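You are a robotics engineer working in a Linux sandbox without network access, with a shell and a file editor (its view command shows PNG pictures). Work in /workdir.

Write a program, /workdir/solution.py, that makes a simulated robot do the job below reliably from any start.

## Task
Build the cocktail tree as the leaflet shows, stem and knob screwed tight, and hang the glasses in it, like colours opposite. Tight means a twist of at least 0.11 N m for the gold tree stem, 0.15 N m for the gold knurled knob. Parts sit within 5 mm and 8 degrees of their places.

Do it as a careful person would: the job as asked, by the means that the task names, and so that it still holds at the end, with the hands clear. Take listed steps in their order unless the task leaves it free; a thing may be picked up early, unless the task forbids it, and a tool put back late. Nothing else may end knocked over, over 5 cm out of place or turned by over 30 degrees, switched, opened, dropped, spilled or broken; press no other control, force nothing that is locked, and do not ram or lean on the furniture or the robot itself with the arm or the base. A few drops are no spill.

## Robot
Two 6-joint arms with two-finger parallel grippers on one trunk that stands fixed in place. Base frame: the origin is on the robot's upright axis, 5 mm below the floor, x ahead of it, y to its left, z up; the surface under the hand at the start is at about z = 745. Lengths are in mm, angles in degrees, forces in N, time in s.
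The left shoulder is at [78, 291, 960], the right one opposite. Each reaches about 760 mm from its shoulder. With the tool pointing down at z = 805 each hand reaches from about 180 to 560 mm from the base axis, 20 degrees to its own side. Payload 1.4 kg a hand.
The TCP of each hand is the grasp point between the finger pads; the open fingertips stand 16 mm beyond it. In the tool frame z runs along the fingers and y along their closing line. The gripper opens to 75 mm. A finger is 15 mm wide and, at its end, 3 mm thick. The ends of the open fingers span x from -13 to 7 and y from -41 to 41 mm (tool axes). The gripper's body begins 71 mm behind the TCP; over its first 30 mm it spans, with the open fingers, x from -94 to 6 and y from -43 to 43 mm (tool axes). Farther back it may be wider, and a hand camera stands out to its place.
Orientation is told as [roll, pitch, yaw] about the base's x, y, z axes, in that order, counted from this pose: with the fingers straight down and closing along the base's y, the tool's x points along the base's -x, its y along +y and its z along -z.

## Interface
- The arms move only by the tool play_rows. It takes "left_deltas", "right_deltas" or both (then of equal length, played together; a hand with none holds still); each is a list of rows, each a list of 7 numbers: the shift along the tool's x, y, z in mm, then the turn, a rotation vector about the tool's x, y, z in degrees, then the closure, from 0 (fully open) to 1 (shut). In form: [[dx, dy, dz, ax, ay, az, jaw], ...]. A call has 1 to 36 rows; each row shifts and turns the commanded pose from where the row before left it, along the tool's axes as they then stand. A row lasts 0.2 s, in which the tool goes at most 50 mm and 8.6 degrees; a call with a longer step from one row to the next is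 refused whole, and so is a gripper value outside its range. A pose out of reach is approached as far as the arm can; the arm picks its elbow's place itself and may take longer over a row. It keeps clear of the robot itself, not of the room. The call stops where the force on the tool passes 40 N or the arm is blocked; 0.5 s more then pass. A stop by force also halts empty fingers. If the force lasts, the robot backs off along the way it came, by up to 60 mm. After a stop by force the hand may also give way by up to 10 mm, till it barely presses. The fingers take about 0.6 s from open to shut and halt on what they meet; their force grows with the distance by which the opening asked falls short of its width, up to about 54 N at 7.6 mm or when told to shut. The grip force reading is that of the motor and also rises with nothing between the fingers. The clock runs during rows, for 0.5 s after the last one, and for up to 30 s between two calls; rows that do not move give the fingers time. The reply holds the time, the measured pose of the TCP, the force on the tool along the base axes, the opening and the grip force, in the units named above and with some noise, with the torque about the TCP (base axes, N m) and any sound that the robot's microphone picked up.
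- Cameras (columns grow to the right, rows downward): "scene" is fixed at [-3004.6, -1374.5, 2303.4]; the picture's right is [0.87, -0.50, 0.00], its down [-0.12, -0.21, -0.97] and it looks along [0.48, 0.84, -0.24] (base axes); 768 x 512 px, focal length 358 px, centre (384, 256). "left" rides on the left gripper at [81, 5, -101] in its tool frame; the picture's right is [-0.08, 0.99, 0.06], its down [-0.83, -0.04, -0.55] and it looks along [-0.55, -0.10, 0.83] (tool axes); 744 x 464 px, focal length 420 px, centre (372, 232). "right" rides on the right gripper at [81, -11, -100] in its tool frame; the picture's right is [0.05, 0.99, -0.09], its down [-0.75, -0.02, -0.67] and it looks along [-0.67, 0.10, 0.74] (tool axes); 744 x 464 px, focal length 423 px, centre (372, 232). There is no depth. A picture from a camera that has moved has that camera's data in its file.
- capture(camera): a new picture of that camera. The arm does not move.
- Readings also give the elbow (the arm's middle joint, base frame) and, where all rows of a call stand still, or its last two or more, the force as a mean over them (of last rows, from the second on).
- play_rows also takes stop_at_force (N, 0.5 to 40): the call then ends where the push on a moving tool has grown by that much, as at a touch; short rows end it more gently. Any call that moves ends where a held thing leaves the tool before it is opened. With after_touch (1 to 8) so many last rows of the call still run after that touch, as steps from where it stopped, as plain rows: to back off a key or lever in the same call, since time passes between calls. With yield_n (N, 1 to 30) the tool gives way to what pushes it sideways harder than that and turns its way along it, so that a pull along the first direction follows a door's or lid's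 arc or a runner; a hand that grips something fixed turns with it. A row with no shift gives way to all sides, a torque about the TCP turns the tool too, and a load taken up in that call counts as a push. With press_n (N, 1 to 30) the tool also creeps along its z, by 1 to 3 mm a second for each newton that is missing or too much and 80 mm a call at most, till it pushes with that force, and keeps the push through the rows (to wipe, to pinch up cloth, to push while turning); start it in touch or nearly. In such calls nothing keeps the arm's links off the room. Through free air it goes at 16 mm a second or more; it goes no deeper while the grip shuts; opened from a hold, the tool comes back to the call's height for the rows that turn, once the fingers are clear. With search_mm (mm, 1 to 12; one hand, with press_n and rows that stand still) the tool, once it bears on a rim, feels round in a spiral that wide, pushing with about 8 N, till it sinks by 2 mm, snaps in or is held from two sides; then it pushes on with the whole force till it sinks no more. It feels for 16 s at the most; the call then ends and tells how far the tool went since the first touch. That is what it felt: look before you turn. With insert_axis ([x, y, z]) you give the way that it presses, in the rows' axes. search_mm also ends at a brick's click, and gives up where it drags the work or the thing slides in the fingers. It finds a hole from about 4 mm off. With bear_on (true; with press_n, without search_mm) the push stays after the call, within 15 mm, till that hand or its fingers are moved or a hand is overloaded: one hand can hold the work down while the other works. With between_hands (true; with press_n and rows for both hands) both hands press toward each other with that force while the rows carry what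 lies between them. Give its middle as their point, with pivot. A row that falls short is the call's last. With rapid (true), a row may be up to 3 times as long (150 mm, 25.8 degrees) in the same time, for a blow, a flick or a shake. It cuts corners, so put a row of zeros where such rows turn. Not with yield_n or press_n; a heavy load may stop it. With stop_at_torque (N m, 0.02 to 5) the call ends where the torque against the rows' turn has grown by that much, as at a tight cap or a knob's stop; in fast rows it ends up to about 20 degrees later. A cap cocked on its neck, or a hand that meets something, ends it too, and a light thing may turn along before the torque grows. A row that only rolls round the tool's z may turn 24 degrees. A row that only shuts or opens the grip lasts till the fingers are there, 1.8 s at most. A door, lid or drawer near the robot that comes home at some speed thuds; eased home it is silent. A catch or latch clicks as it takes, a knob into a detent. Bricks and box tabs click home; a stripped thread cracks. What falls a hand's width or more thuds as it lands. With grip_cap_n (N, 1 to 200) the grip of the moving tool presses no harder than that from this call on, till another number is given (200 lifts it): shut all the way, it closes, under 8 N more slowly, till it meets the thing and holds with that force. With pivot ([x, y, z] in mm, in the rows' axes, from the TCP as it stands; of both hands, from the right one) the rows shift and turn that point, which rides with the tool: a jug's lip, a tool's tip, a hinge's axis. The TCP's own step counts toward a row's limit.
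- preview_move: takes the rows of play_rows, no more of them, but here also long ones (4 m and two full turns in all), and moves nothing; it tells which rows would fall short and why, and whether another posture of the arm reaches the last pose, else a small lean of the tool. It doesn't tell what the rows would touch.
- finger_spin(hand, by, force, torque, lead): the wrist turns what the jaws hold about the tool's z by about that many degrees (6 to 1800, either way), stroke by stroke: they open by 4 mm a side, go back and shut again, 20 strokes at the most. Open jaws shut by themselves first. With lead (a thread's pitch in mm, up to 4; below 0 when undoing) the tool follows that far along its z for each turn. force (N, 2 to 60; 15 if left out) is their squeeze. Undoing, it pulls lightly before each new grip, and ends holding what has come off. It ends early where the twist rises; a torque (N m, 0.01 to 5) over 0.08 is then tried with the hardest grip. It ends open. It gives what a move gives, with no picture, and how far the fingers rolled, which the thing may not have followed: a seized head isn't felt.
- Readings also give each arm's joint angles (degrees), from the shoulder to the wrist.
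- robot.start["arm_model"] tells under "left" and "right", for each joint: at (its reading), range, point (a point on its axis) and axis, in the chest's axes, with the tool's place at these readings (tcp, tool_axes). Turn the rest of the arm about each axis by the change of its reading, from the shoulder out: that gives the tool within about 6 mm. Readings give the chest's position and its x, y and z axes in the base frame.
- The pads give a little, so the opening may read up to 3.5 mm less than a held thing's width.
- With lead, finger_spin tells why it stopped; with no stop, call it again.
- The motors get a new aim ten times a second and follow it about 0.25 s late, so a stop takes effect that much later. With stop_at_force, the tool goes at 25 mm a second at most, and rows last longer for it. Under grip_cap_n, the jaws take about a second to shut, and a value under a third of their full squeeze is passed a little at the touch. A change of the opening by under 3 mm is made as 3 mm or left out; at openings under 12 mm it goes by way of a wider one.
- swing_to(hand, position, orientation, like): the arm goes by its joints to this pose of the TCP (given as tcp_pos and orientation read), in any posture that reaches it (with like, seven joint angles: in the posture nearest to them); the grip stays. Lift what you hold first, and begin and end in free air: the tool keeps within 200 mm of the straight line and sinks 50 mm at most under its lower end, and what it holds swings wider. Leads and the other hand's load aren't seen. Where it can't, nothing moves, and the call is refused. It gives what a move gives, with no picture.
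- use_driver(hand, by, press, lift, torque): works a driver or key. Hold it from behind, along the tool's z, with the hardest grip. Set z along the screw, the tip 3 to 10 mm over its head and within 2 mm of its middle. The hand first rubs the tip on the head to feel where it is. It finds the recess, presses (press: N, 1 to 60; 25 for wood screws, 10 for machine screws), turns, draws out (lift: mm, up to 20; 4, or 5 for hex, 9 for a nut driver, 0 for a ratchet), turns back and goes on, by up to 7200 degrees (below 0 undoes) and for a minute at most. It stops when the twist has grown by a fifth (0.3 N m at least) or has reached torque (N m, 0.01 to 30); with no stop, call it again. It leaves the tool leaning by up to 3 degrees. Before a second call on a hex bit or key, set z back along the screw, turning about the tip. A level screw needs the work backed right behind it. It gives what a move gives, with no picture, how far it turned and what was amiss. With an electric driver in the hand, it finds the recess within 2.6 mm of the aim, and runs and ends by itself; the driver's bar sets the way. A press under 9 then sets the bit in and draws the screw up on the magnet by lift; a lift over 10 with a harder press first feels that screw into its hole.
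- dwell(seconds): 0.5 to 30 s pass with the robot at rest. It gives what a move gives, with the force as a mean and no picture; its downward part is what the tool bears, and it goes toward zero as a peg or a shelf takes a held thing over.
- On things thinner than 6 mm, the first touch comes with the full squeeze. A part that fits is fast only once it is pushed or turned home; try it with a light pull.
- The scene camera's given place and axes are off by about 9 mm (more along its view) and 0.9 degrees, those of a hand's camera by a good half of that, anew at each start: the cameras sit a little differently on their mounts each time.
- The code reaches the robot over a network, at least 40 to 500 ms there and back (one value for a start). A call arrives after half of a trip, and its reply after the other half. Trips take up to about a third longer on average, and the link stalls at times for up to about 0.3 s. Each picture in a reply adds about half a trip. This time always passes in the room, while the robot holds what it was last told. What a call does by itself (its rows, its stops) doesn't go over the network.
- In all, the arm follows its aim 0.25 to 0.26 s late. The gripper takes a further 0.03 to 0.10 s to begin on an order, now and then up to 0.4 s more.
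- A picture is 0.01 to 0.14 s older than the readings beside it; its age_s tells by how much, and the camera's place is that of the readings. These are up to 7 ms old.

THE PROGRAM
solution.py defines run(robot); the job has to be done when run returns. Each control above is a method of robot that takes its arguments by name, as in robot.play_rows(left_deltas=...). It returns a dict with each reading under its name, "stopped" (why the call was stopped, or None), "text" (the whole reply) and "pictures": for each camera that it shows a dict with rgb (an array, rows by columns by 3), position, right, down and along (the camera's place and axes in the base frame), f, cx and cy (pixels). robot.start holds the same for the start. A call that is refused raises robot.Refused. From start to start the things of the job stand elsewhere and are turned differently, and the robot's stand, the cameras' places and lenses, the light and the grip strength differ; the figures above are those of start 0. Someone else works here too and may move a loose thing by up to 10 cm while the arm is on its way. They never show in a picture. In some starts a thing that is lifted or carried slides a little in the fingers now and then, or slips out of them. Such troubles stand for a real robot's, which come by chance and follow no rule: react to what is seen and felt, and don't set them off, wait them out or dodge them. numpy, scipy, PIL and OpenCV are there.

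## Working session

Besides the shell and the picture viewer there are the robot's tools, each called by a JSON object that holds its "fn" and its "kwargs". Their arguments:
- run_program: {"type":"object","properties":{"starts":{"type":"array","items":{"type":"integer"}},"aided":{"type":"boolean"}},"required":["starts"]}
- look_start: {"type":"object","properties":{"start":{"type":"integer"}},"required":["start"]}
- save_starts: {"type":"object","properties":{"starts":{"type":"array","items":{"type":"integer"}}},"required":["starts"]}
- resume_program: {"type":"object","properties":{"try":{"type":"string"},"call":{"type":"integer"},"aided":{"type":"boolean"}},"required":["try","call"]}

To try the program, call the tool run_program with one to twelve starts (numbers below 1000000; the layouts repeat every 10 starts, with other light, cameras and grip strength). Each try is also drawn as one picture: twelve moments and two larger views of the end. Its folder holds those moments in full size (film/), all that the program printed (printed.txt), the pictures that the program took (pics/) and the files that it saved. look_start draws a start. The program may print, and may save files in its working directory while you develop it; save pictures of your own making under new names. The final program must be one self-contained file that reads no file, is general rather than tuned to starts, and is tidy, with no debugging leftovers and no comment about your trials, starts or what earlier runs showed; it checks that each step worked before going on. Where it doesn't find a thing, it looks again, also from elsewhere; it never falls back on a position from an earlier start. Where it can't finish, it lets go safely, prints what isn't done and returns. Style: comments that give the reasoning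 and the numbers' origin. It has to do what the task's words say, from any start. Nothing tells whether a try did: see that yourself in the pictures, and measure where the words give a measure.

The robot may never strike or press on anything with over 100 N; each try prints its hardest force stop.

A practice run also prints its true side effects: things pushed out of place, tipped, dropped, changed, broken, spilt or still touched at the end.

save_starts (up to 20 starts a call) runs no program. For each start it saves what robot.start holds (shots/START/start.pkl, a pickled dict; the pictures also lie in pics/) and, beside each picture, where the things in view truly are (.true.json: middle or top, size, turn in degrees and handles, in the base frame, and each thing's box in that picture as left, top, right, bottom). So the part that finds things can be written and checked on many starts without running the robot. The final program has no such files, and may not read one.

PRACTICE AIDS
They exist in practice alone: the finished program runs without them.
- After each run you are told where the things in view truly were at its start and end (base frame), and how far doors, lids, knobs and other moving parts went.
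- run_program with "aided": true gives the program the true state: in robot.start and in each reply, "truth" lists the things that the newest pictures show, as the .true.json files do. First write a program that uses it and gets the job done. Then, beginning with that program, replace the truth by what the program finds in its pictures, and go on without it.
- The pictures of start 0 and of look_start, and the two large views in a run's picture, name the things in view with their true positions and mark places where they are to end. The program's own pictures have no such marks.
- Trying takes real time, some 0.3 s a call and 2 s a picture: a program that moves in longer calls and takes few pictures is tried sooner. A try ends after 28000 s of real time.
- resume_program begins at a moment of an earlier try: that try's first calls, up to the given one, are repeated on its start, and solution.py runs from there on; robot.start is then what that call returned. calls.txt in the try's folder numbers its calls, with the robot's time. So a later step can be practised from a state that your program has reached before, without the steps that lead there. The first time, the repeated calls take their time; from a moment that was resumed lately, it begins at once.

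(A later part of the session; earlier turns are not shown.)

```bash
cd /workdir; cat src/f_world.py
```

```text
# ======================================================================================================
# The world: one Kalman filter over both arms' errors, the cameras' mounts and the things' poses
# ======================================================================================================

PLATE = Shape().add_piece(box((-80, 152), (-440, 440), (800, 885)), BLACK)  # carries the arms; from pictures
MAP_CELL, MAP_X, MAP_Y = 10, np.arange(0, 1200, 10), np.arange(-1200, 1200, 10)


class Thing:
    """Something with an estimated pose `local` in its parent: the table, a hand or another thing."""

    def __init__(self, kind, parent, local):
        self.kind, self.parent, self.local = kind, parent, local
        self.seen_from, self.tried_from, self.seen_in, self.misses, self.fit = [], [], -1, 0, None

    @property
    def T(self):
        return self.local if self.parent is None else self.parent.T @ self.local

    @property
    def middle(self):
        return apply(self.T, self.kind.shape.middle)

    @property
    def confirmed(self):
        """Seen at one place from two sides, which a figure on the leaflet would not be."""
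        return len(self.seen_from) > 1 and norm(np.ptp(self.seen_from, axis=0)) > 60

    def locate(self, size):
        above, J = (np.eye(4), np.zeros((6, size))) if self.parent is None else self.parent.locate(size)
        T = above @ self.local
        J = step_map(np.eye(3), T[:3, 3] - above[:3, 3]) @ J
        own = step_map(above)
        if self.kind and self.kind.shape.is_round:
            own[3:] -= np.outer(T[:3, 2], T[:3, 2] @ own[3:])
        J[:, self.slots] += own
        return T, J

    def correct(self, step):
        if self.kind and self.kind.shape.is_round:  # nothing can be known of a turn about its own axis
            step = step - np.r_[0, 0, 0, self.local[:3, 2] * (self.local[:3, 2] @ step[3:])]
        self.local = nudged(self.local, step)


class World:
    def __init__(self, arms):
        self.arms, self.nodes, self.things, self.P, self.pictures = arms, [], [], np.zeros((0, 0)), 0
        self.table = self.enter(Thing(None, None, pose(p=(0, 0, 742))), spread((0, 0, 10), 0))
        for arm in arms:
            self.enter(arm, np.diag(np.r_[ERROR_SPREAD, [0.5] * 3, [0.15] * 3] ** 2))
            arm.camera = self.enter(Thing(None, arm, arm.told_mount), spread(5, 0.35))
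        self.white, self.not_white = np.zeros((2, len(MAP_X), len(MAP_Y)))
        self.fence = np.zeros((0, 3))  # lines on the table beyond which the arms keep high
        self.reserved = []  # (centre, radius) of places on the table where nothing is to be left
        self.imagined = []  # (shape, pose, margin) of obstacles that are not there yet

    # ---- the filter

    def enter(self, node, covariance):
        node.slots = len(self.P) + np.arange(len(covariance))
        self.P = np.pad(self.P, (0, len(covariance)))
        self.nodes.append(node)
        self.loosen(node, covariance)
        return node

    def loosen(self, node, covariance):
        self.P[np.ix_(node.slots, node.slots)] += covariance

    def attach(self, thing, parent, local, covariance):
        """Gives a thing a new parent and pose, and forgets what was known of the old one."""
        thing.parent, thing.local, thing.misses = parent, local, 0
        self.P[thing.slots], self.P[:, thing.slots] = 0, 0
        self.loosen(thing, covariance)

    def shove(self, thing, by, doubt):
        thing.local = shifted(thing.local, by)
        self.loosen(thing, spread((doubt, doubt, 0), 0))

    def forget(self, thing):
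        self.P = np.delete(np.delete(self.P, thing.slots, 0), thing.slots, 1)
        self.things.remove(thing)
        self.nodes.remove(thing)
        for node in self.nodes:
            node.slots = node.slots - 6 * (node.slots > thing.slots[0])

    def update(self, H, miss, noise, gate=np.inf):
        """Kalman update for `miss + H @ step = 0`; refused if the miss is too unlikely."""
        S = H @ self.P @ H.T + noise
        if miss @ np.linalg.solve(S, miss) > gate:
            return False
        gain = np.linalg.solve(S, H @ self.P).T
        self.P -= gain @ S @ gain.T
        self.P = (self.P + self.P.T) / 2
        for node in self.nodes:
            node.correct(-gain[node.slots] @ miss)
        return True

    def relative(self, viewer, node):
        """A node's pose in another's frame, and its derivative by the state."""
        (C, by_viewer), (T, J) = viewer.locate(len(self.P)), node.locate(len(self.P))
        return inv(C) @ T, step_map(C[:3, :3].T) @ (J - step_map(np.eye(3), T[:3, 3] - C[:3, 3]) @ by_viewer)

    def absorb(self, camera, node, shape, fit, gate=np.inf):
        M, J = self.relative(camera, node)
        step = step_between(fit.M, M)
        if shape.is_round:  # a turn about its own axis does not show
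            step[3:] = rotvec(swing(fit.M[:3, 2], M[:3, 2]))
            J[3:] -= np.outer(M[:3, 2], M[:3, 2] @ J[3:])
        strength, axes = np.linalg.eigh(fit.information)
        root, axes = np.sqrt(strength[strength > 1e-4]), axes[:, strength > 1e-4].T
        A = axes * root[:, None]
        # The shapes are only so exact, least of all the glasses with their refracted outlines.
        inexact = (3.0 if shape.colours[0] in (PINK, PURPLE) else 1.0) ** 2 * spread(0.12, 0.2)
        inexact[:3, :3] += np.outer(M[:3, 3], M[:3, 3]) * inexact[0, 0] / 30 ** 2
        return self.update(A @ J, A @ step - axes @ fit.gradient / root, np.eye(len(A)) + A @ inexact @ A.T, gate)

    def settle(self, thing):
        """Tells the filter that a loose thing lies flat on the table, if it seems to."""
        for R, height in thing.kind.rests[:1 if thing.kind is BRANCH else None]:
            up = thing.local[:3, :3] @ R[2]
            if thing.kind.shape.is_round and abs(R[2, 2]) < 0.5:
                axis = thing.local[:3, 2]
                rows, miss = [np.r_[0, 0, 0, unit(np.cross(axis, Z))]], [(axis[2] - R[2, 2]) / DEG]
            else:
                rows, miss = [*np.eye(6)[3:5]], [*rotvec(swing(Z, up))[:2]]
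            H = np.zeros((len(rows) + 1, len(self.P)))
            H[:, thing.slots] = [np.eye(6)[2], *rows]
            if self.update(H, np.r_[thing.local[2, 3] - height, miss], np.diag([0.3] + [0.2] * len(rows)) ** 2, 14):
                return True
        return False

    # ---- what is known

    @property
    def height(self):
        return self.table.local[2, 3]

    def loose(self, *kinds):
        return [t for t in self.things if t.parent is self.table and t.confirmed and (not kinds or t.kind in kinds)]

    def lacking(self):
        """The kinds of which not every piece is accounted for."""
        sure = [t.kind for t in self.things if t.confirmed and (t.parent is not self.table or not t.misses)]
        return [kind for kind in KINDS if sure.count(kind) < kind.count]

    def table_margin(self, points):
        """How far inside the white table top the points lie."""
        top = cv2.morphologyEx((self.white > self.not_white).astype(np.uint8), cv2.MORPH_OPEN, np.ones((3, 3)))
        count, labels, stats, _ = cv2.connectedComponentsWithStats(top)
        if count < 2:
            return np.zeros(len(points))
        cells = np.argwhere(labels == 1 + stats[1:, cv2.CC_STAT_AREA].argmax())
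        edges = ConvexHull(np.c_[MAP_X[cells[:, 0]], MAP_Y[cells[:, 1]]]).equations
        return -(np.asarray(points)[:, :2] @ edges[:, :2].T + edges[:, 2]).max(1)

    # ---- taking in a picture

    def see(self, arm, data):
        self.pictures += 1
        arm.read = camera_pose(data) @ inv(arm.told_mount)  # the same reading, with more digits
        # What the error model leaves over (about 0.5 mm and 0.15 degrees) is remembered only for nearby postures.
        q = arm.joints(arm.read)
        memory, wobble = np.exp(-0.05 - norm(q - arm.pictured_at) / 50), arm.slots[-6:]
        arm.wobble, arm.pictured_at = arm.wobble * memory, q
        self.P[wobble] *= memory
        self.P[:, wobble] *= memory
        self.P[np.ix_(wobble, wobble)] += (1 - memory ** 2) * spread(0.6, 0.15)
        view = View(self, arm, Picture(data, arm.whites))
        view.fit_fingers()
        order = sorted(self.things, key=lambda t: (t is not arm.held, not t.confirmed, KINDS.index(t.kind)))
        # A thing that does not fit at first gets a second chance once the others have pinned the camera down.
        for thing in [t for t in order if view.track(t, False) is False]:
            if view.track(thing, True) is False:
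                thing.misses += 1
        view.map_table()
        for thing in order:
            if thing.kind is BRANCH and thing.parent is self.table and thing.seen_in == self.pictures:
                view.challenge(thing)
        view.discover()
        for thing in list(self.things):
            if thing.parent is self.table and thing.kind is not FOOT and thing.misses > (2 if thing.confirmed else 0):
                self.forget(thing)
        return view


class View:
    """The work on one picture."""

    def __init__(self, world, arm, picture):
        self.world, self.arm, self.picture, self.camera = world, arm, picture, arm.camera
        self.hand = hand_shape(round(arm.opening, 1))
        self.robot = [(PLATE, np.eye(4))] + [b for a in world.arms if a is not arm for b in a.bodies()]

    def bodies(self, things):
        back = inv(self.camera.T)
        return [(self.hand, inv(self.camera.local))] + [(shape, back @ T) for shape, T in self.robot + [
            (t.kind.shape, t.T) for t in things]]

    def others(self, thing=None):
        return self.bodies([t for t in self.world.things if t is not thing and (t.misses == 0 or t.parent is not self.world.table)])

    def fit_fingers(self):
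        """The fingers in the picture tell where the camera really sits on the hand."""
        if self.arm.held is None and len(self.camera.seen_from) < 8:
            M, J = self.world.relative(self.camera, self.arm)
            reaches = (5, 3, 2) if self.camera.seen_from else (45, 25, 12, 6, 3, 2)
            fit = Fit(self.picture, self.hand, M, J @ self.world.P @ J.T + spread(0.5, 0.1), reaches=reaches)
            if fit.support > 0.6 and self.world.absorb(self.camera, self.arm, self.hand, fit, 40):
                self.camera.seen_from.append(self.camera.T[:3, 3])

    def convincing(self, kind, fit, least):
        """Whether enough of a fitted outline is there, and filled with the right material."""
        if fit.support < least or fit.count < 14:
            return False
        outline = fit.outline
        pixels = (outline.pixels - 2.5 * outline.normal)[outline.outer & (outline.colour == kind.colour)]
        return len(pixels) < 10 or sample(self.picture.maps[kind.colour], pixels[None]).mean() > 0.3

    def track(self, thing, may_have_moved):
        """Looks for a known thing where it should be. True: found. False: missing. None: out of sight."""
        world, picture, kind = self.world, self.picture, thing.kind
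        M, J = world.relative(self.camera, thing)
        middle, radius = apply(M, kind.shape.middle), kind.shape.radius
        if middle[2] < 30 or norm(middle) > 900 or not picture.inside(picture.project(middle), -picture.f * radius / middle[2]):
            return None
        thing.tried_from.append(self.camera.T[:3, 3])
        others = self.others(thing)
        outline = Outline(picture, kind.shape, M, others)
        showing = outline.outer.sum() / outline.whole
        if outline.outer.sum() < 20 or showing < 0.15:
            return None
        known = J @ world.P @ J.T
        at_middle = step_map(np.eye(3), middle - M[:3, 3])
        sideways = np.cross(unit(middle), np.eye(3)) @ at_middle[:3]
        blur = np.sqrt(np.trace(sideways @ known @ sideways.T)) * picture.f / middle[2]  # in pixels
        from_middle = np.linalg.inv(at_middle)
        slack = from_middle @ (spread(8, 10) if may_have_moved else spread(1, 1.5)) @ from_middle.T
        begins = [M]
        if blur > 5 or may_have_moved:
            begins.append(self.slide(kind, M, others, 3 * blur + 25 * may_have_moved * picture.f / middle[2]))
        reaches = (20, 12, 8, 5, 3, 2) if may_have_moved else (10, 6, 4, 3, 2)
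        fit = max((Fit(picture, kind.shape, M, 4 * known + slack, others, reaches, b) for b in begins),
                  key=lambda f: f.count * f.support)
        found = self.convincing(kind, fit, 0.55 if may_have_moved or blur > 5 else 0.42)
        found &= fit.share > (0.25 if blur > 5 else 0.08)
        if found and not world.absorb(self.camera, thing, kind.shape, fit, 30):
            found = may_have_moved and fit.share > 0.25 and thing.confirmed and self.follow(thing, fit)
        if not found:
            return False if showing > 0.45 and norm(middle) < 650 or thing.parent is not world.table else None
        self.sighted(thing, fit)
        return True

    def follow(self, thing, fit):
        """Takes in the fit of a thing that has moved: by a slide over the table if that explains it."""
        world = self.world
        moves = [spread(8, 10)]
        if thing.parent is world.table:
            moves = [spread((15, 15, 0), (0, 0, 15))] + moves * (thing.kind is not FOOT)
        for move in moves:
            world.loosen(thing, move)
            if world.absorb(self.camera, thing, thing.kind.shape, fit, 30):
                return True
            world.loosen(thing, -move)
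        return False

    def sighted(self, thing, fit):
        thing.seen_from.append(self.camera.T[:3, 3])
        thing.seen_in, thing.misses, thing.fit = self.world.pictures, 0, fit

    def evidence(self, colour, hidden):
        """+1 where the material shows, -1 where it does not, 0 where nothing can be said."""
        evidence = 2 * self.picture.maps[colour] - 1
        if colour == GOLD:  # gold can glare white
            evidence[(self.picture.bright > 250) & (evidence < -0.4)] = -0.4
        return evidence * (1 - hidden)

    def match(self, kind, stack, evidence, around, reach):
        """Slides the silhouette of each pose in a stack over the evidence; returns the scores and shifted poses."""
        picture = self.picture
        middles = stack[:, :3, :3] @ kind.shape.middle + stack[:, :3, 3]
        cell = max(1.0, kind.cell * picture.f / middles[0, 2])
        points = kind.bulk @ stack[:, :3, :3].transpose(0, 2, 1) + stack[:, None, :3, 3]
        cells = np.rint((picture.project(points) - picture.project(middles)[:, None]) / cell).astype(int)
        half, steps = min(int(abs(cells).max()), 90), int(reach / cell) + 1
        corner = around - cell * (half + steps)
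        patch = cv2.warpAffine(evidence, np.c_[np.eye(2) * cell, corner], (2 * (half + steps) + 1,) * 2,
                               flags=cv2.INTER_LINEAR | cv2.WARP_INVERSE_MAP)
        up = self.camera.T[2, :3]
        scores, moved = [], []
        for M, middle, at in zip(stack, middles, np.clip(cells, -half, half) + half):
            template = np.zeros((2 * half + 1,) * 2, np.float32)
            template[at[:, 1], at[:, 0]] = 1
            _, score, _, where = cv2.minMaxLoc(cv2.matchTemplate(patch, template, cv2.TM_CCORR))
            ray = picture.rays(around + (np.array(where) - steps) * cell)
            steep = max(unit(ray) @ up, unit(middle) @ up) < -0.3  # then keep the height, else the distance
            scores.append(score * cell ** 2)
            moved.append(shifted(M, ray * ((middle @ up) / (ray @ up) if steep else middle[2]) - middle))
        return np.array(scores), moved

    def slide(self, kind, M, others, reach):
        near = norm(apply(M, kind.shape.middle)) + 10
        hidden = self.picture.paint([(shape, N) for shape, N in others if shape.colours[0] in (BLACK, kind.colour)
                                     or shape.radius < 80 and norm(apply(N, shape.middle)) < near])
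        around = self.picture.project(apply(M, kind.shape.middle))
        return self.match(kind, M[None], self.evidence(kind.colour, hidden), around, min(reach, 120))[1][0]

    def map_table(self):
        """Counts for each cell of the table's plane how often it looked white and how often not."""
        picture, world = self.picture, self.world
        grid = np.stack([*np.meshgrid(MAP_X, MAP_Y, indexing="ij"), np.full(world.white.shape, world.height)], -1)
        points = apply(inv(self.camera.T), grid)
        pixels = picture.project(points)
        shows = picture.inside(pixels, 2) & (points[..., 2] > 50) & (norm(points, axis=-1) < 2.5 * (
            self.camera.T[2, 3] - world.height)) & (sample(picture.paint(self.others(), 6), pixels) == 0)
        white = (sample(picture.chroma, pixels) < 0.09) & (sample(picture.bright, pixels) > 0.45 * np.percentile(
            picture.bright[::8, ::8], 90))
        world.white += shows & white
        world.not_white += shows & ~white

    def on_plane(self, pixel, height):
        C = self.camera.T
        ray = C[:3, :3] @ self.picture.rays(pixel)
        return C[:3, 3] + ray * (self.world.height + height - C[2, 3]) / min(ray[2], -1e-3)

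    def discover(self):
        """Tries to explain each patch of a part's material that no known thing accounts for."""
        picture = self.picture
        for colour in (MARBLE, BEECH, PINK, PURPLE, WALNUT, GOLD):
            kinds, tried = [k for k in KINDS if k.colour == colour], np.zeros(picture.bright.shape, np.uint8)
            if not set(kinds) & set(self.world.lacking()):
                continue
            least = {MARBLE: 5000, BEECH: 4000, GOLD: 300}.get(colour, 1100)  # mm2: about a third of a silhouette
            hidden = None
            for _ in range(10):
                if hidden is None:
                    others = self.others()
                    hidden = self.explained(colour, others)
                free = (picture.maps[colour] > 0.5).astype(np.uint8) & ~hidden & ~tried
                free = cv2.morphologyEx(cv2.medianBlur(free, 3), cv2.MORPH_CLOSE, np.ones((5, 5), np.uint8))
                _, labels, stats, centres = cv2.connectedComponentsWithStats(free)
                patches = []
                for label in np.flatnonzero(stats[1:, cv2.CC_STAT_AREA] > 80) + 1:
                    at = self.on_plane(centres[label], 15)
                    depth = apply(inv(self.camera.T), at)[2]
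                    area = stats[label, cv2.CC_STAT_AREA] * (depth / picture.f) ** 2
                    boss = any(t.kind is FOOT and norm((t.T[:3, 3] - self.on_plane(centres[label], BOSS_TOP))[:2]) < 15
                               for t in self.world.things) and colour == GOLD
                    if least < area < 35 * least and depth < 850 and not boss and self.surrounded(labels == label) \
                            and self.world.table_margin([at])[0] > 0:
                        patches.append((area, label))
                if not patches:
                    break
                label = max(patches)[1]
                corner, size = stats[label, :2], stats[label, 2:4]
                kind, fit = self.identify(kinds, corner + size / 2, size.max() / 2, stats[label, cv2.CC_STAT_AREA],
                                          self.evidence(colour, hidden), others)
                if fit and self.add(kind, fit):
                    hidden = None
                else:
                    tried |= labels == label

    def surrounded(self, patch):
        """Whether a patch has table top beside it, unlike the floor or the things on other furniture."""
        picture = self.picture
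        patch = patch[::2, ::2].astype(np.uint8)
        around = cv2.dilate(patch, np.ones((15, 15), np.uint8)) > patch
        table = (picture.chroma < 0.1) & (picture.bright > 85) | (picture.maps[MARBLE] > 0.5)
        return table[::2, ::2][around].mean() > 0.15

    def explained(self, colour, bodies):
        """The pixels in which no further thing of that material could show."""
        return self.picture.paint([b for b in bodies if b[0].colours[0] in (BLACK, colour) or b[0].radius < 85], 3)

    def challenge(self, thing):
        """A branch's ring fits whichever way its bar points, so a poor fit has to stand against other poses."""
        old = thing.fit
        if old.support < 0.88 and old.share > 0.35:
            others, around = self.others(thing), self.picture.project(apply(old.M, RING_MIDDLE))
            reach = 45 * self.picture.f / old.M[2, 3]
            _, fit = self.identify([BRANCH], around, reach, 300, self.evidence(GOLD, self.explained(GOLD, others)), others)
            if fit and fit.merit > 1.2 * old.merit and norm(step_between(old.M, fit.M)[3:]) > 12:
                self.put(thing, fit)

    def identify(self, kinds, around, reach, area, evidence, others):
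        """Tries every resting pose of the kinds on a patch; returns the kind and fit that explain it best."""
        back = inv(self.camera.T)
        best = (0, None, None)
        for kind in kinds:
            stack = []
            for R, height in kind.rests:
                upright = R[2, 2] > 0.99
                period = 1 if upright and kind.shape.is_round else kind.period if upright else 360
                for yaw in range(0, period, 12 if kind.shape.radius > 50 else 18):
                    turned = rot(yaw * Z) @ R
                    middle = turned @ kind.shape.middle
                    stack.append(back @ pose(turned, self.on_plane(around, height + middle[2]) - middle))
            reach = max(reach, 0.6 * kind.shape.radius * self.picture.f / stack[0][2, 3])
            scores, moved = self.match(kind, np.array(stack), evidence, around, reach)
            for index in np.argsort(-scores)[:8 if kind is BRANCH else 3]:
                if scores[index] < 0.12 * min(area, 3000):
                    break
                M = moved[index]
                about = step_map(back, M[:3, 3] - apply(M, kind.shape.middle))
                tilt = 12 if kind is BRANCH else 4
                loose = about @ spread(12, (tilt, tilt, 15)) @ about.T
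                fit = Fit(self.picture, kind.shape, M, loose, others, (14, 9, 6, 4, 3, 2))
                if self.convincing(kind, fit, 0.55 if kind in GLASSES else 0.66) and fit.share > 0.38:
                    upside_down = (self.camera.T @ fit.M)[2, 2] < -0.5  # rare, and much alike from above
                    merit = fit.merit * kind.shape.spacing * (0.85 if upside_down else 1)
                    best = max(best, (merit, kind, fit), key=lambda entry: entry[0])
        return best[1:]

    def add(self, kind, fit):
        """Enters a newly found thing; it replaces one of its kind that has gone missing."""
        world = self.world
        local = inv(world.table.T) @ self.camera.T @ fit.M
        for other in world.things:
            alike = other.kind.colour == kind.colour or (other.kind, kind) == (REST, HUB)  # its end grain is dark
            if alike and other.seen_in == world.pictures and other.kind.shape.radius >= kind.shape.radius:
                if (other.kind.shape.distance(apply(inv(other.fit.M) @ fit.M, kind.bulk)) < 1).mean() > 0.3:
                    return False  # it is a piece of that other thing
        same = [t for t in world.things if t.kind is kind]
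        gone = [t for t in same if t.parent is world.table and t.seen_in < world.pictures and (t.misses or kind is FOOT)]
        thing = min(gone, key=lambda t: norm(t.local[:3, 3] - local[:3, 3]), default=None)
        if thing is None or thing.confirmed and norm(thing.local[:3, 3] - local[:3, 3]) > 160:
            if kind is FOOT and same:
                return False
            thing = world.enter(Thing(kind, world.table, local), np.zeros((6, 6)))
            world.things.append(thing)
        self.put(thing, fit)
        return True

    def put(self, thing, fit):
        world = self.world
        world.attach(thing, world.table, inv(world.table.T) @ self.camera.T @ fit.M, spread(40, 20))
        world.absorb(self.camera, thing, thing.kind.shape, fit)
        world.settle(thing)
        self.sighted(thing, fit)
```

```bash
cd /workdir; cat src/g_motion.py src/h_plan.py
```

```text
# ======================================================================================================
# Moving without touching anything
# ======================================================================================================

TRAVEL_MARGIN = 18.0  # the soft joints cut corners and trail by about a centimetre
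LEVER = np.array([7, 7, 6, 4, 3, 1.5])  # about the mm that the hand moves for a degree of each joint


class Trouble(Exception):
    """A step did not go as planned. The caller looks again and plans anew."""


@functools.lru_cache(maxsize=64)
def hand_spheres(opening):
    """Rows of (x, y, z, radius) in the tool frame that cover the fingers, the gripper's body and the camera."""
    zs, backs, thicks = np.array(FINGER[::-1]).T
    rows = []
    for z in (15, 10, 5, -1, -8, -16, -24, -32, -40, -48):
        back, thick = np.interp(z, zs, backs), np.interp(z, zs, thicks)
        for t in np.linspace(0, 1, 2 + int((FINGER_FRONT - back) / 11)):
            r = (thick + t * (min(thick, 3) - thick)) / 2
            x = FINGER_FRONT - r + t * (back - FINGER_FRONT + 2 * r)
            rows += [(x, side * (opening / 2 + r), z, r + 0.04 * (15 - z)) for side in (-1, 1)]
    half = max(43.0, opening / 2 + 20)
    rows += [(*p, 8) for p in box(np.linspace(-94, 2, 6), np.linspace(5 - half, half - 5, 5), [-62])]
    rows += [(*p, 26) for p in box((-76, -12), (-20, 20), [-92])]
    rows += [(-44, 0, -130, 38), (30, 0, -118, 14), (60, 0, -118, 14), (90, -8, -110, 20), (90, 8, -110, 20)]
    return np.array(rows)


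def carried(stack, points):
    """The points as each pose of a stack places them."""
    return points @ stack[:, :3, :3].transpose(0, 2, 1) + stack[:, None, :3, 3]


def reach_cost(joints):
    """0 well inside the joints' ranges, rising toward their ends and a straight elbow; inf beyond them."""
    low = JOINT_LOW + [0, 0, FOREARM_BEND + 6, 0, 0, 0]
    margin = np.nan_to_num(np.minimum(joints - low, JOINT_HIGH - joints), nan=-1.0)
    return np.where(margin.min(-1) < 2, np.inf, (np.clip(1 - margin / [15, 15, 35, 10, 25, 20], 0, 1) ** 2).sum(-1))


class Obstacles:
    """What one arm has to keep clear of, as things stand now."""

    def __init__(self, world, arm, leave_out=(), other_arm=True, slack=0.0):
        self.arm, self.height, self.fence = arm, world.height - slack, world.fence
        self.bodies = [(t.kind.shape, t.T, -slack) for t in world.things if t not in leave_out and t is not arm.held]
        self.bodies += [(PLATE, np.eye(4), 15)] + world.imagined
        if other_arm:
            self.bodies += [(*body, 30) for a in world.arms if a is not arm for body in a.bodies()]

    def of_spheres(self, centres, radii):
        """The least gap (up to 30) for each row of sphere centres."""
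        gap = np.minimum(centres[..., 2] - self.height - radii, 30.0)
        if len(self.fence):  # the leaflet leans back from somewhere behind the parts
            beyond = (centres[..., :2] @ self.fence[:, :2].T + self.fence[:, 2]).max(-1)
            gap = np.minimum(gap, (centres[..., 2] - self.height) / 2 - beyond - radii)
        radii = np.broadcast_to(radii, gap.shape)
        low, high = centres.min((0, 1)), centres.max((0, 1))
        for shape, T, pad in self.bodies:
            middle, bound = apply(T, shape.middle), shape.radius + pad + 30
            if norm(middle - np.clip(middle, low, high)) < bound + 50:
                near = np.nonzero(((centres - middle) ** 2).sum(-1) < (bound + radii) ** 2)
                if len(near[0]):
                    gap[near] = np.minimum(gap[near], shape.distance(apply(inv(T), centres[near])) - radii[near] - pad)
        return gap.min(1)

    def of_hand(self, tools, spheres):
        return self.of_spheres(carried(tools, spheres[:, :3]), spheres[:, 3])

    def of_links(self, posture):
        centres = [posture.elbow + t * (posture.wrist - posture.elbow) for t in (0, 0.25, 0.5, 0.75, 1)]
        centres += [posture.knuckle, posture.knuckle - 65 * posture.under]
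        return self.of_spheres(np.stack(centres, axis=1), np.array([55, 50, 45, 45, 45, 40, 40.0]))

    def of_postures(self, joints, opening=None):
        """The least gap of the whole arm and its load for each set of joint readings."""
        arm = self.arm
        posture = Posture(arm, joints + arm.joint_errors(joints))
        spheres = hand_spheres(round(max(arm.opening, 75 * (1 - arm.jaw)) if opening is None else opening))
        if arm.held:
            skin = apply(arm.held.local, arm.held.kind.skin)
            spheres = np.vstack([spheres, np.c_[skin, np.full(len(skin), 2.0)]])
        tools = arm.base_error() @ posture.tool
        own_base = norm(carried(tools, spheres[::-6, :3])[..., :2] - arm.base[:2], axis=-1).min(1) - 100
        return np.minimum.reduce([self.of_hand(tools, spheres), self.of_links(posture), own_base])

    def route(self, start, goal):
        """Via points in joint space from start to goal: the shortest free path through a small road map."""
        raised = [np.clip(q + [0, -lift, bend, 0, 0, 0], JOINT_LOW + 2, JOINT_HIGH - 2) for q in (start, goal)
                  for lift, bend in ((8, 0), (18, 0), (30, 10), (45, 15), (15, 15), (35, 35))]
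        drawn = np.random.default_rng(0).uniform([-40, -45, 50, 20, 60, -40], [40, 25, 120, 85, 120, 40], (40, 6))
        drawn[:, [0, 5]] += np.linspace(start, goal, 40)[:, [0, 5]]
        nodes = np.vstack([start, goal, raised, drawn])
        gaps = self.of_postures(nodes)
        keep = np.isfinite(reach_cost(nodes)) & (gaps > TRAVEL_MARGIN) | (np.arange(len(nodes)) < 2)
        nodes, gaps = nodes[keep], gaps[keep]
        length = norm((nodes[:, None] - nodes) * LEVER, axis=-1)
        cost, free = length + 40, set()
        while True:
            total, before = dijkstra(cost, indices=1, return_predecessors=True)
            if np.isinf(total[0]):
                raise Trouble(f"the {self.arm.name} arm finds no free way")
            path = [0]
            while path[-1] != 1:
                path.append(before[path[-1]])
            for i, j in zip(path, path[1:]):
                if (i, j) not in free:
                    t = np.linspace(0, 1, 3 + int(length[i, j] / 18))
                    # An end may lie close to something; the way then has to draw away from it.
                    needed = np.minimum(gaps[i] + 0.12 * length[i, j] * t, gaps[j] + 0.12 * length[i, j] * (1 - t)) - 2
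                    if (self.of_postures(nodes[i] + np.outer(t, nodes[j] - nodes[i]))
                            < np.minimum(needed, TRAVEL_MARGIN)).any():
                        cost[i, j] = cost[j, i] = np.inf
                        break
                    free.add((i, j))
            else:
                return nodes[path]


def paced(tools, speed):
    """Picks rows from a fine sequence of tool poses: `speed` mm and 8 degrees a row at most, eased at both ends."""
    shift = norm(np.diff(tools[:, :3, 3], axis=0), axis=1)
    turn = norm(np.diff(tools[:, :3, :3], axis=0), axis=(1, 2)) / 2 ** 0.5 / DEG
    progress = np.r_[0, np.cumsum(np.maximum(shift / speed, turn / 7.6))]
    steps = np.r_[0.5, np.ones(max(0, int(np.ceil(progress[-1] - 1.3)))), 0.55, 0.25]
    marks = np.cumsum(steps) * progress[-1] / steps.sum()
    return [*tools[np.searchsorted(progress, marks[:-1])], tools[-1]]


class Rig:
    """The robot's controls, in terms of true poses."""

    def __init__(self, robot):
        self.robot = robot
        self.arms = [Arm(name, robot.start) for name in ("left", "right")]
        self.world = World(self.arms)

    def other(self, arm):
        return self.arms[arm is self.arms[0]]

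    def call(self, control, **arguments):
        try:
            reply = getattr(self.robot, control)(**arguments)
        except self.robot.Refused as refusal:
            raise Trouble(f"{control} was refused: {refusal}") from None
        for arm in self.arms:
            arm.note(reply)
        return reply

    def look(self, arm):
        return self.world.see(arm, self.robot.capture(camera=arm.name)["pictures"][arm.name])

    def play(self, arm, aims, **options):
        """Sends the commanded pose through the aims, one a row. Returns the last reply."""
        for first in range(0, len(aims), 36):
            chunk = aims[first:first + 36]
            steps = [inv(a) @ b for a, b in zip([arm.aim, *chunk], chunk)]
            rows = [[*map(float, step[:3, 3]), *map(float, rotvec(step)), float(arm.jaw)] for step in steps]
            reply = self.call("play_rows", **{arm.name + "_deltas": rows}, **options)
            # Stops and pressing move the commanded pose by themselves; the reading is then the best guess at it.
            arm.aim = arm.read if reply["stopped"] or "press_n" in options else chunk[-1]
            if reply["stopped"]:
                break
        return reply

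    def freely(self, arm, aims):
        stopped = self.play(arm, aims)["stopped"]
        if stopped:
            raise Trouble(f"the {arm.name} arm was stopped on its way: {stopped}")

    def travel(self, arm, joints):
        """Goes to the joint readings through free air."""
        vias = Obstacles(self.world, arm).route(arm.joints(arm.read), joints)
        vias[0] = np.nan_to_num(arm.joints(arm.aim) - vias[0]) + vias[0]
        fine = np.vstack([np.linspace(a, b, 2 + int(norm((b - a) * LEVER) * 2)) for a, b in zip(vias, vias[1:])])
        self.freely(arm, paced(Posture(arm, fine).tool, 32 if arm.held else 45))

    def line(self, arm, T, speed):
        """Rows that take the tool straight to the true pose T, allowing for its present lag behind the aim."""
        joints = arm.joints_for(T)
        if np.isnan(joints).any():
            raise Trouble(f"a pose is out of the {arm.name} arm's reach")
        step = step_between(arm.read, Posture(arm, joints).tool)
        count = int(max(norm(step[:3]) / speed, norm(step[3:]) / 6)) + 1
        return [nudged(arm.aim, step * (k + 1) / count) for k in range(count)]

    def move(self, arm, T, speed=15, within=np.inf):
        """Goes straight to T, and repeats what is left of the way until friction leaves less than `within`."""
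        for _ in range(4):
            self.freely(arm, self.line(arm, T, speed))
            if norm(step_between(arm.T, T) * [1, 1, 1, 0.7, 0.7, 0.7]) < within:
                break

    def relax(self, arm):
        """Takes the aim back to where the tool is, so that the hand does not spring away when it lets go."""
        step = step_between(arm.aim, arm.read)
        count = int(max(norm(step[:3]) / 12, norm(step[3:]) / 4)) + 1
        self.freely(arm, [nudged(arm.aim, step * (k + 1) / count) for k in range(count)])

    def open(self, arm, opening):
        arm.jaw = 1 - min(opening, 75) / 75
        return self.play(arm, [arm.aim])

    def shut(self, arm, force):
        arm.jaw = 1.0
        return self.play(arm, [arm.aim] * 2, grip_cap_n=force)


# ======================================================================================================
# Grasps
# ======================================================================================================

BACK_OFF, LIFT = 38.0, 30.0  # far enough for the fingertips to clear a part, and for a peg to clear its hole
SPIN_PINCH = np.array([-1, 0, 5.0])  # the point between the pads, in the tool frame, that holds a screw's head
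FINGER_ROOM = 7.0  # each finger passes the part at this distance


class Grasps:
    """The ways to hold a kind of part: tool poses in its frame, for each way and each of its symmetries."""

    def __init__(self, symmetries, force):
        self.symmetries, self.force, self.ways = np.array(symmetries), force, []

    def add(self, point, closing, width, pitches, depths, cost, role="", start=-Z):
        """Pinches `point` along `closing`, `depths` beyond the TCP, with the tool pitched from `start`."""
        for pitch, depth in itertools.product(pitches, depths):
            approach = rot(pitch * closing) @ start
            R = np.c_[np.cross(closing, approach), closing, approach]
            # Near their tips the fingers hold less surely.
            self.ways.append((pose(R, point - R @ [-1, 0, depth]), width, cost + 0.01 * max(depth, 0) ** 2, role))
        return self.gather()

    def gather(self):
        tools, self.width, self.cost, self.role = map(np.array, zip(*self.ways))
        self.tools = self.symmetries @ tools[:, None]
        return self

    def with_actual(self, thing, others=True):
        """These ways and, last, the one in which the thing is seen to sit in the hand."""
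        grasps = Grasps(self.symmetries, self.force)
        _, width, _, role = self.ways[thing.way]
        if role == "spin" and thing.local[2, 2] > -np.cos(12 * DEG):
            role = ""
        grasps.ways = self.ways * others + [(inv(thing.local), width, 0, role)]
        return grasps.gather()


def opening_for(width):
    return min(75, round(width + 2 * FINGER_ROOM))


def make_grasps():
    """Roles: "seat" may put the part in its place, "spin" holds it along its axis, "" only moves it about."""
    turns = [pose(rot(a * Z)) for a in range(0, 360, 15)]
    all_round, slanted = range(0, 360, 15), [s * a for s in (-1, 1) for a in (30, 36, 42, 46, 50, 55, 60)]
    across = [s * a for s in (-1, 1) for a in (70, 80, 90, 100, 110, 120, 128, 135)]
    glass = Grasps(turns, 12).add(Z * 55, Y, 56, range(-70, 71, 10), [0], 0, "seat")
    hub = Grasps(turns[::6] + [turn @ pose(rot(180 * X), Z * HUB_HEIGHT) for turn in turns[::6]], 25)
    hub.add(Z * HUB_HEIGHT / 2, Y, 56, range(-90, 90, 9), [3, 6, 9], 0, "seat")
    stem = Grasps(turns, 200).add(Z * 58, Y, 22.2, slanted + across, [0, 4, 8], 0)  # at its centre of mass
    knob = Grasps(turns, 30).add(Z * 29, Y, 22.2, slanted + across, [4, 7.5, 10], 0)
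    for pitch in (-6, -3, 0, 3, 6):
        stem.add(Z * 119, Y, 36, [pitch], [5], abs(pitch) / 3, "spin")
        knob.add(Z * 28, Y, 22.2, [pitch], [5], abs(pitch) / 3, "spin")
    branch = Grasps([np.eye(4)], 200)
    for side in (-1, 1):
        for x, cost in ((1, 1.5), (14, 0.4), (26, 0), (40, 0.5)):
            branch.add(np.array([x, 0, 7]), side * Y, 11, all_round, [2, 6, 10.5], cost, "seat")
        for x in (25, 42):
            branch.add(np.array([x, 0, 7]), side * Z, 14, all_round, [6, 10], 0.5, start=Y)
        for a in (45, 67, 90, 113, 135):
            branch.add(RING_MIDDLE - 4 * Z, side * rot(a * Z) @ X, 53.2, all_round, [6, 10], 1.2)
    foot = Grasps(turns, 200).add(Z * 36, Y, 8, range(-50, 51, 10), [10, 12], 0)
    return {PINK_GLASS: glass, PURPLE_GLASS: glass, HUB: hub, STEM: stem, KNOB: knob, BRANCH: branch, FOOT: foot}


GRASPS = make_grasps()


def squared_up(kind, T):
    """A round part's pose with its y axis level, so that one of its grasps closes level too."""
    if kind.shape.is_round and abs(T[2, 2]) < 0.9:
        return pose(frame(T[:3, 2], Z), T[:3, 3])
    return T


def backed_off(tools, by=BACK_OFF):
    return tools @ pose(p=-by * Z)


def awkwardness(tools, joints):
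    """Prefers joints away from their ends, fingers that close level and a tool that points down."""
    return 3 * reach_cost(joints) + 2 * tools[..., 2, 1] ** 2 + 0.6 * (1 + tools[..., 2, 2])


def grasp_costs(obstacles, grasps, T, allowed=True):
    """Cost of each (way, symmetry) of taking a part at T, or of leaving it there; inf where that cannot be done."""
    arm, tools = obstacles.arm, T @ grasps.tools
    cost = np.full(tools.shape[:2], np.inf)
    index = np.nonzero(np.reshape(allowed, (-1, 1)) & above_table(tools, grasps, obstacles.height))
    tools, way = tools[index], index[0]
    joints = arm.joints_for(np.stack([tools, backed_off(tools, 0.6 * BACK_OFF), pose(p=0.6 * LIFT * Z) @ tools]))
    found = awkwardness(tools, joints).mean(0)
    for width in set(grasps.width[way]):
        some = np.isfinite(found) & (grasps.width[way] == width)
        if some.any():
            wide, narrow = hand_spheres(opening_for(width)), hand_spheres(round(width))
            gap = np.minimum(obstacles.of_hand(tools[some], np.vstack([wide, narrow[:24], wide[:24] - [0, 0, 20, 0]])),
                             obstacles.of_links(Posture(arm, joints[0, some])))
            found[some] += np.where(gap < 1, np.inf, 2 / np.maximum(gap, 1))
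    cost[index] = found
    return cost


def above_table(tools, grasps, height):
    """A quick first test of grasps: the hand's outermost corners keep off the table."""
    corners = np.array([[6, 0, 16], [-6, 0, 16], [-20, 0, 0], [-100, 25, -55], [104, 0, -96]])
    lowest = tools[..., 2, 3] + (tools[..., 2, :3:2] @ corners[:, ::2].T - abs(tools[..., 2, 1:2]) * (
        corners[:, 1] + grasps.width[:, None, None] / 2 + FINGER_ROOM)).min(-1)
    return (lowest > height) & (tools[..., 2, 2] < -0.1)


# ======================================================================================================
# Getting a part into the right hand the right way round, if need be by way of the table
# ======================================================================================================

MOVE_COST = 6.0  # each further pick and put is worth this much awkwardness


class Stop:
    """A pose in which a part is let go, and the one in which it then comes to rest."""

    def __init__(self, release, rest=None, slot=None):
        self.release, self.rest, self.slot = release, release if rest is None else rest, slot


def room_around(world, points, leave_out=()):
    """Distance on the table from each point to the nearest thing, reserved place or table edge."""
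    room = np.minimum(world.table_margin(points) + 10, points[:, 0] - 180)
    for thing in world.things:
        if thing not in leave_out:
            room = np.minimum(room, cKDTree(apply(thing.T, thing.kind.bulk[::3])[:, :2]).query(points[:, :2])[0])
    for centre, radius in world.reserved:
        room = np.minimum(room, norm(points[:, :2] - centre[:2], axis=1) - radius)
    return room


def table_stops(world, thing):
    """Free places within easy reach, with the poses in which the part may be left there."""
    kind, grid = thing.kind, box(range(220, 700, 20), range(-760, 761, 20), [world.height])
    room = room_around(world, grid, [thing])
    wanted = [(x, 0, 0) for x in (300, 400, 500)]
    wanted += [a.base + r * rot(turn * a.side * Z) @ X for a in world.arms for r, turn in ((360, -20), (380, 25), (500, 0))]
    spots = {int((norm((grid - at)[:, :2], axis=1) - 4 * np.minimum(room, kind.shape.radius + 45)).argmin())
             for at in wanted}
    R, height = kind.rests[0]
    manners = [(R, R, height)]
    if kind in (STEM, KNOB):
        manners.append((kind.rests[1][0], *kind.rests[1]))
    if kind is BRANCH:  # let go when rolled by 35 degrees it sinks onto peg and ring; it would balance at 60
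        manners += [(rot(9 * Y) @ rot(roll * X), R, height) for roll in (-35, 35) if thing.T[2, 2] < 0.9]
        manners += [(kind.rests[k][0], *kind.rests[k]) for k in (3, 5) if thing.T[2, 2] < -0.3]
    stops = []
    for spot, (released, resting, height) in itertools.product(grid[sorted(spots)], manners):
        period = 1 if kind.shape.is_round and resting[2, 2] > 0.99 else kind.period
        for yaw in range(0, period, 15 if kind is HUB else 30):
            turn = pose(rot(yaw * Z), spot) @ pose(p=-(resting @ kind.shape.middle) * [1, 1, 0])
            stops.append(Stop(turn @ pose(released, -Z * (kind.shape.points @ released[2]).min()),
                              turn @ pose(resting, Z * height)))
    skins = carried(np.array([stop.rest for stop in stops]), kind.skin)
    room = room_around(world, skins.reshape(-1, 3), [thing]).reshape(len(stops), -1).min(1)
    return [stop for stop, free in zip(stops, room) if free > 18]


class Leg:
    """One pick and put: by which arm, where to, and what each way of holding costs from then on."""

    def __init__(self, arm, stop, onward):
        self.arm, self.stop, self.onward = arm, stop, onward


def plan_leg(world, thing, goals, arms, role):
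    """The first leg of the cheapest chain of picks and puts that ends with one of the arms at one of the goals."""
    obstacles = [Obstacles(world, arm, [thing], other_arm=False) for arm in world.arms]
    grasps, holder = GRASPS[thing.kind], thing.parent if thing.parent in world.arms else None
    if holder:
        grasps = grasps.with_actual(thing)
    finishing = [(arm in arms) & ((grasps.role == role) | (not role)) for arm in world.arms]
    stops, exact = [Stop(squared_up(thing.kind, thing.T))] + goals, set()
    costs = np.full((2, 2, len(stops), len(grasps.cost)), np.inf)  # by taking or putting, arm, stop and way

    def work_out(putting, a, j):
        allowed = finishing[a] if 0 < j <= len(goals) else True
        T = stops[j].release if putting else stops[j].rest
        costs[putting, a, j] = grasp_costs(obstacles[a], grasps, T, allowed).min(1)
        exact.add((putting, a, j))

    def guess(T, allowed=(True, True)):
        tools = T @ grasps.tools
        cost, index = np.full((2, *tools.shape[:2]), np.inf), above_table(tools, grasps, world.height + 1)
        for a, arm in enumerate(world.arms):
            if norm((T[:3, 3] - arm.base)[:2]) < 780:
                cost[a][index] = 1.5 + awkwardness(tools[index], arm.joints(tools[index]))
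        return [np.where(may, c.min(1), np.inf) for may, c in zip(allowed, cost)]

    def search():
        """Value iteration on guessed costs, which are worked out properly along the best chain only."""
        for _ in range(60):
            left = np.where([0 < j <= len(goals) for j in range(len(stops))], 0, np.inf)
            for _ in range(4):
                onward = (costs[1] + left[:, None]).min(1) + grasps.cost + MOVE_COST
                left = np.minimum(left, (costs[0] + onward[:, None]).min((0, 2)))
            if np.isinf(left[0]):
                break
            chain, j = [], 0
            while left[j] > 0:
                a, way = np.unravel_index((costs[0, :, j] + onward).argmin(), onward.shape)
                chain.append((0, a, j))
                j = int((costs[1, a, :, way] + left).argmin())
                chain.append((1, a, j))
            if exact.issuperset(chain):
                _, a, j = chain[1]
                return left[0], Leg(world.arms[a], stops[j], (costs[1, a, j] + grasps.cost)[:, None])
            for link in set(chain) - exact:
                work_out(*link)
        return np.inf, None

    for a, arm in enumerate(world.arms):
        if holder:
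            costs[0, a, 0, -1] = 0 if arm is holder else np.inf
            exact.add((0, a, 0))
        else:
            work_out(0, a, 0)
    if np.isinf(costs[0, :, 0]).all() or not goals:
        return None
    costs[1, :, 1:] = np.stack([guess(goal.release, finishing) for goal in goals], axis=1)
    total, leg = search()
    if total > 2 * MOVE_COST + 3:
        between = table_stops(world, thing)
        stops += between
        for stop in between:
            taking = guess(stop.rest)
            both = [taking, taking if abs(stop.release - stop.rest)[:3, :3].max() < 0.01 else guess(stop.release)]
            costs = np.concatenate([costs, np.array(both)[:, :, None]], axis=2)
        total, leg = search()
    return leg
```

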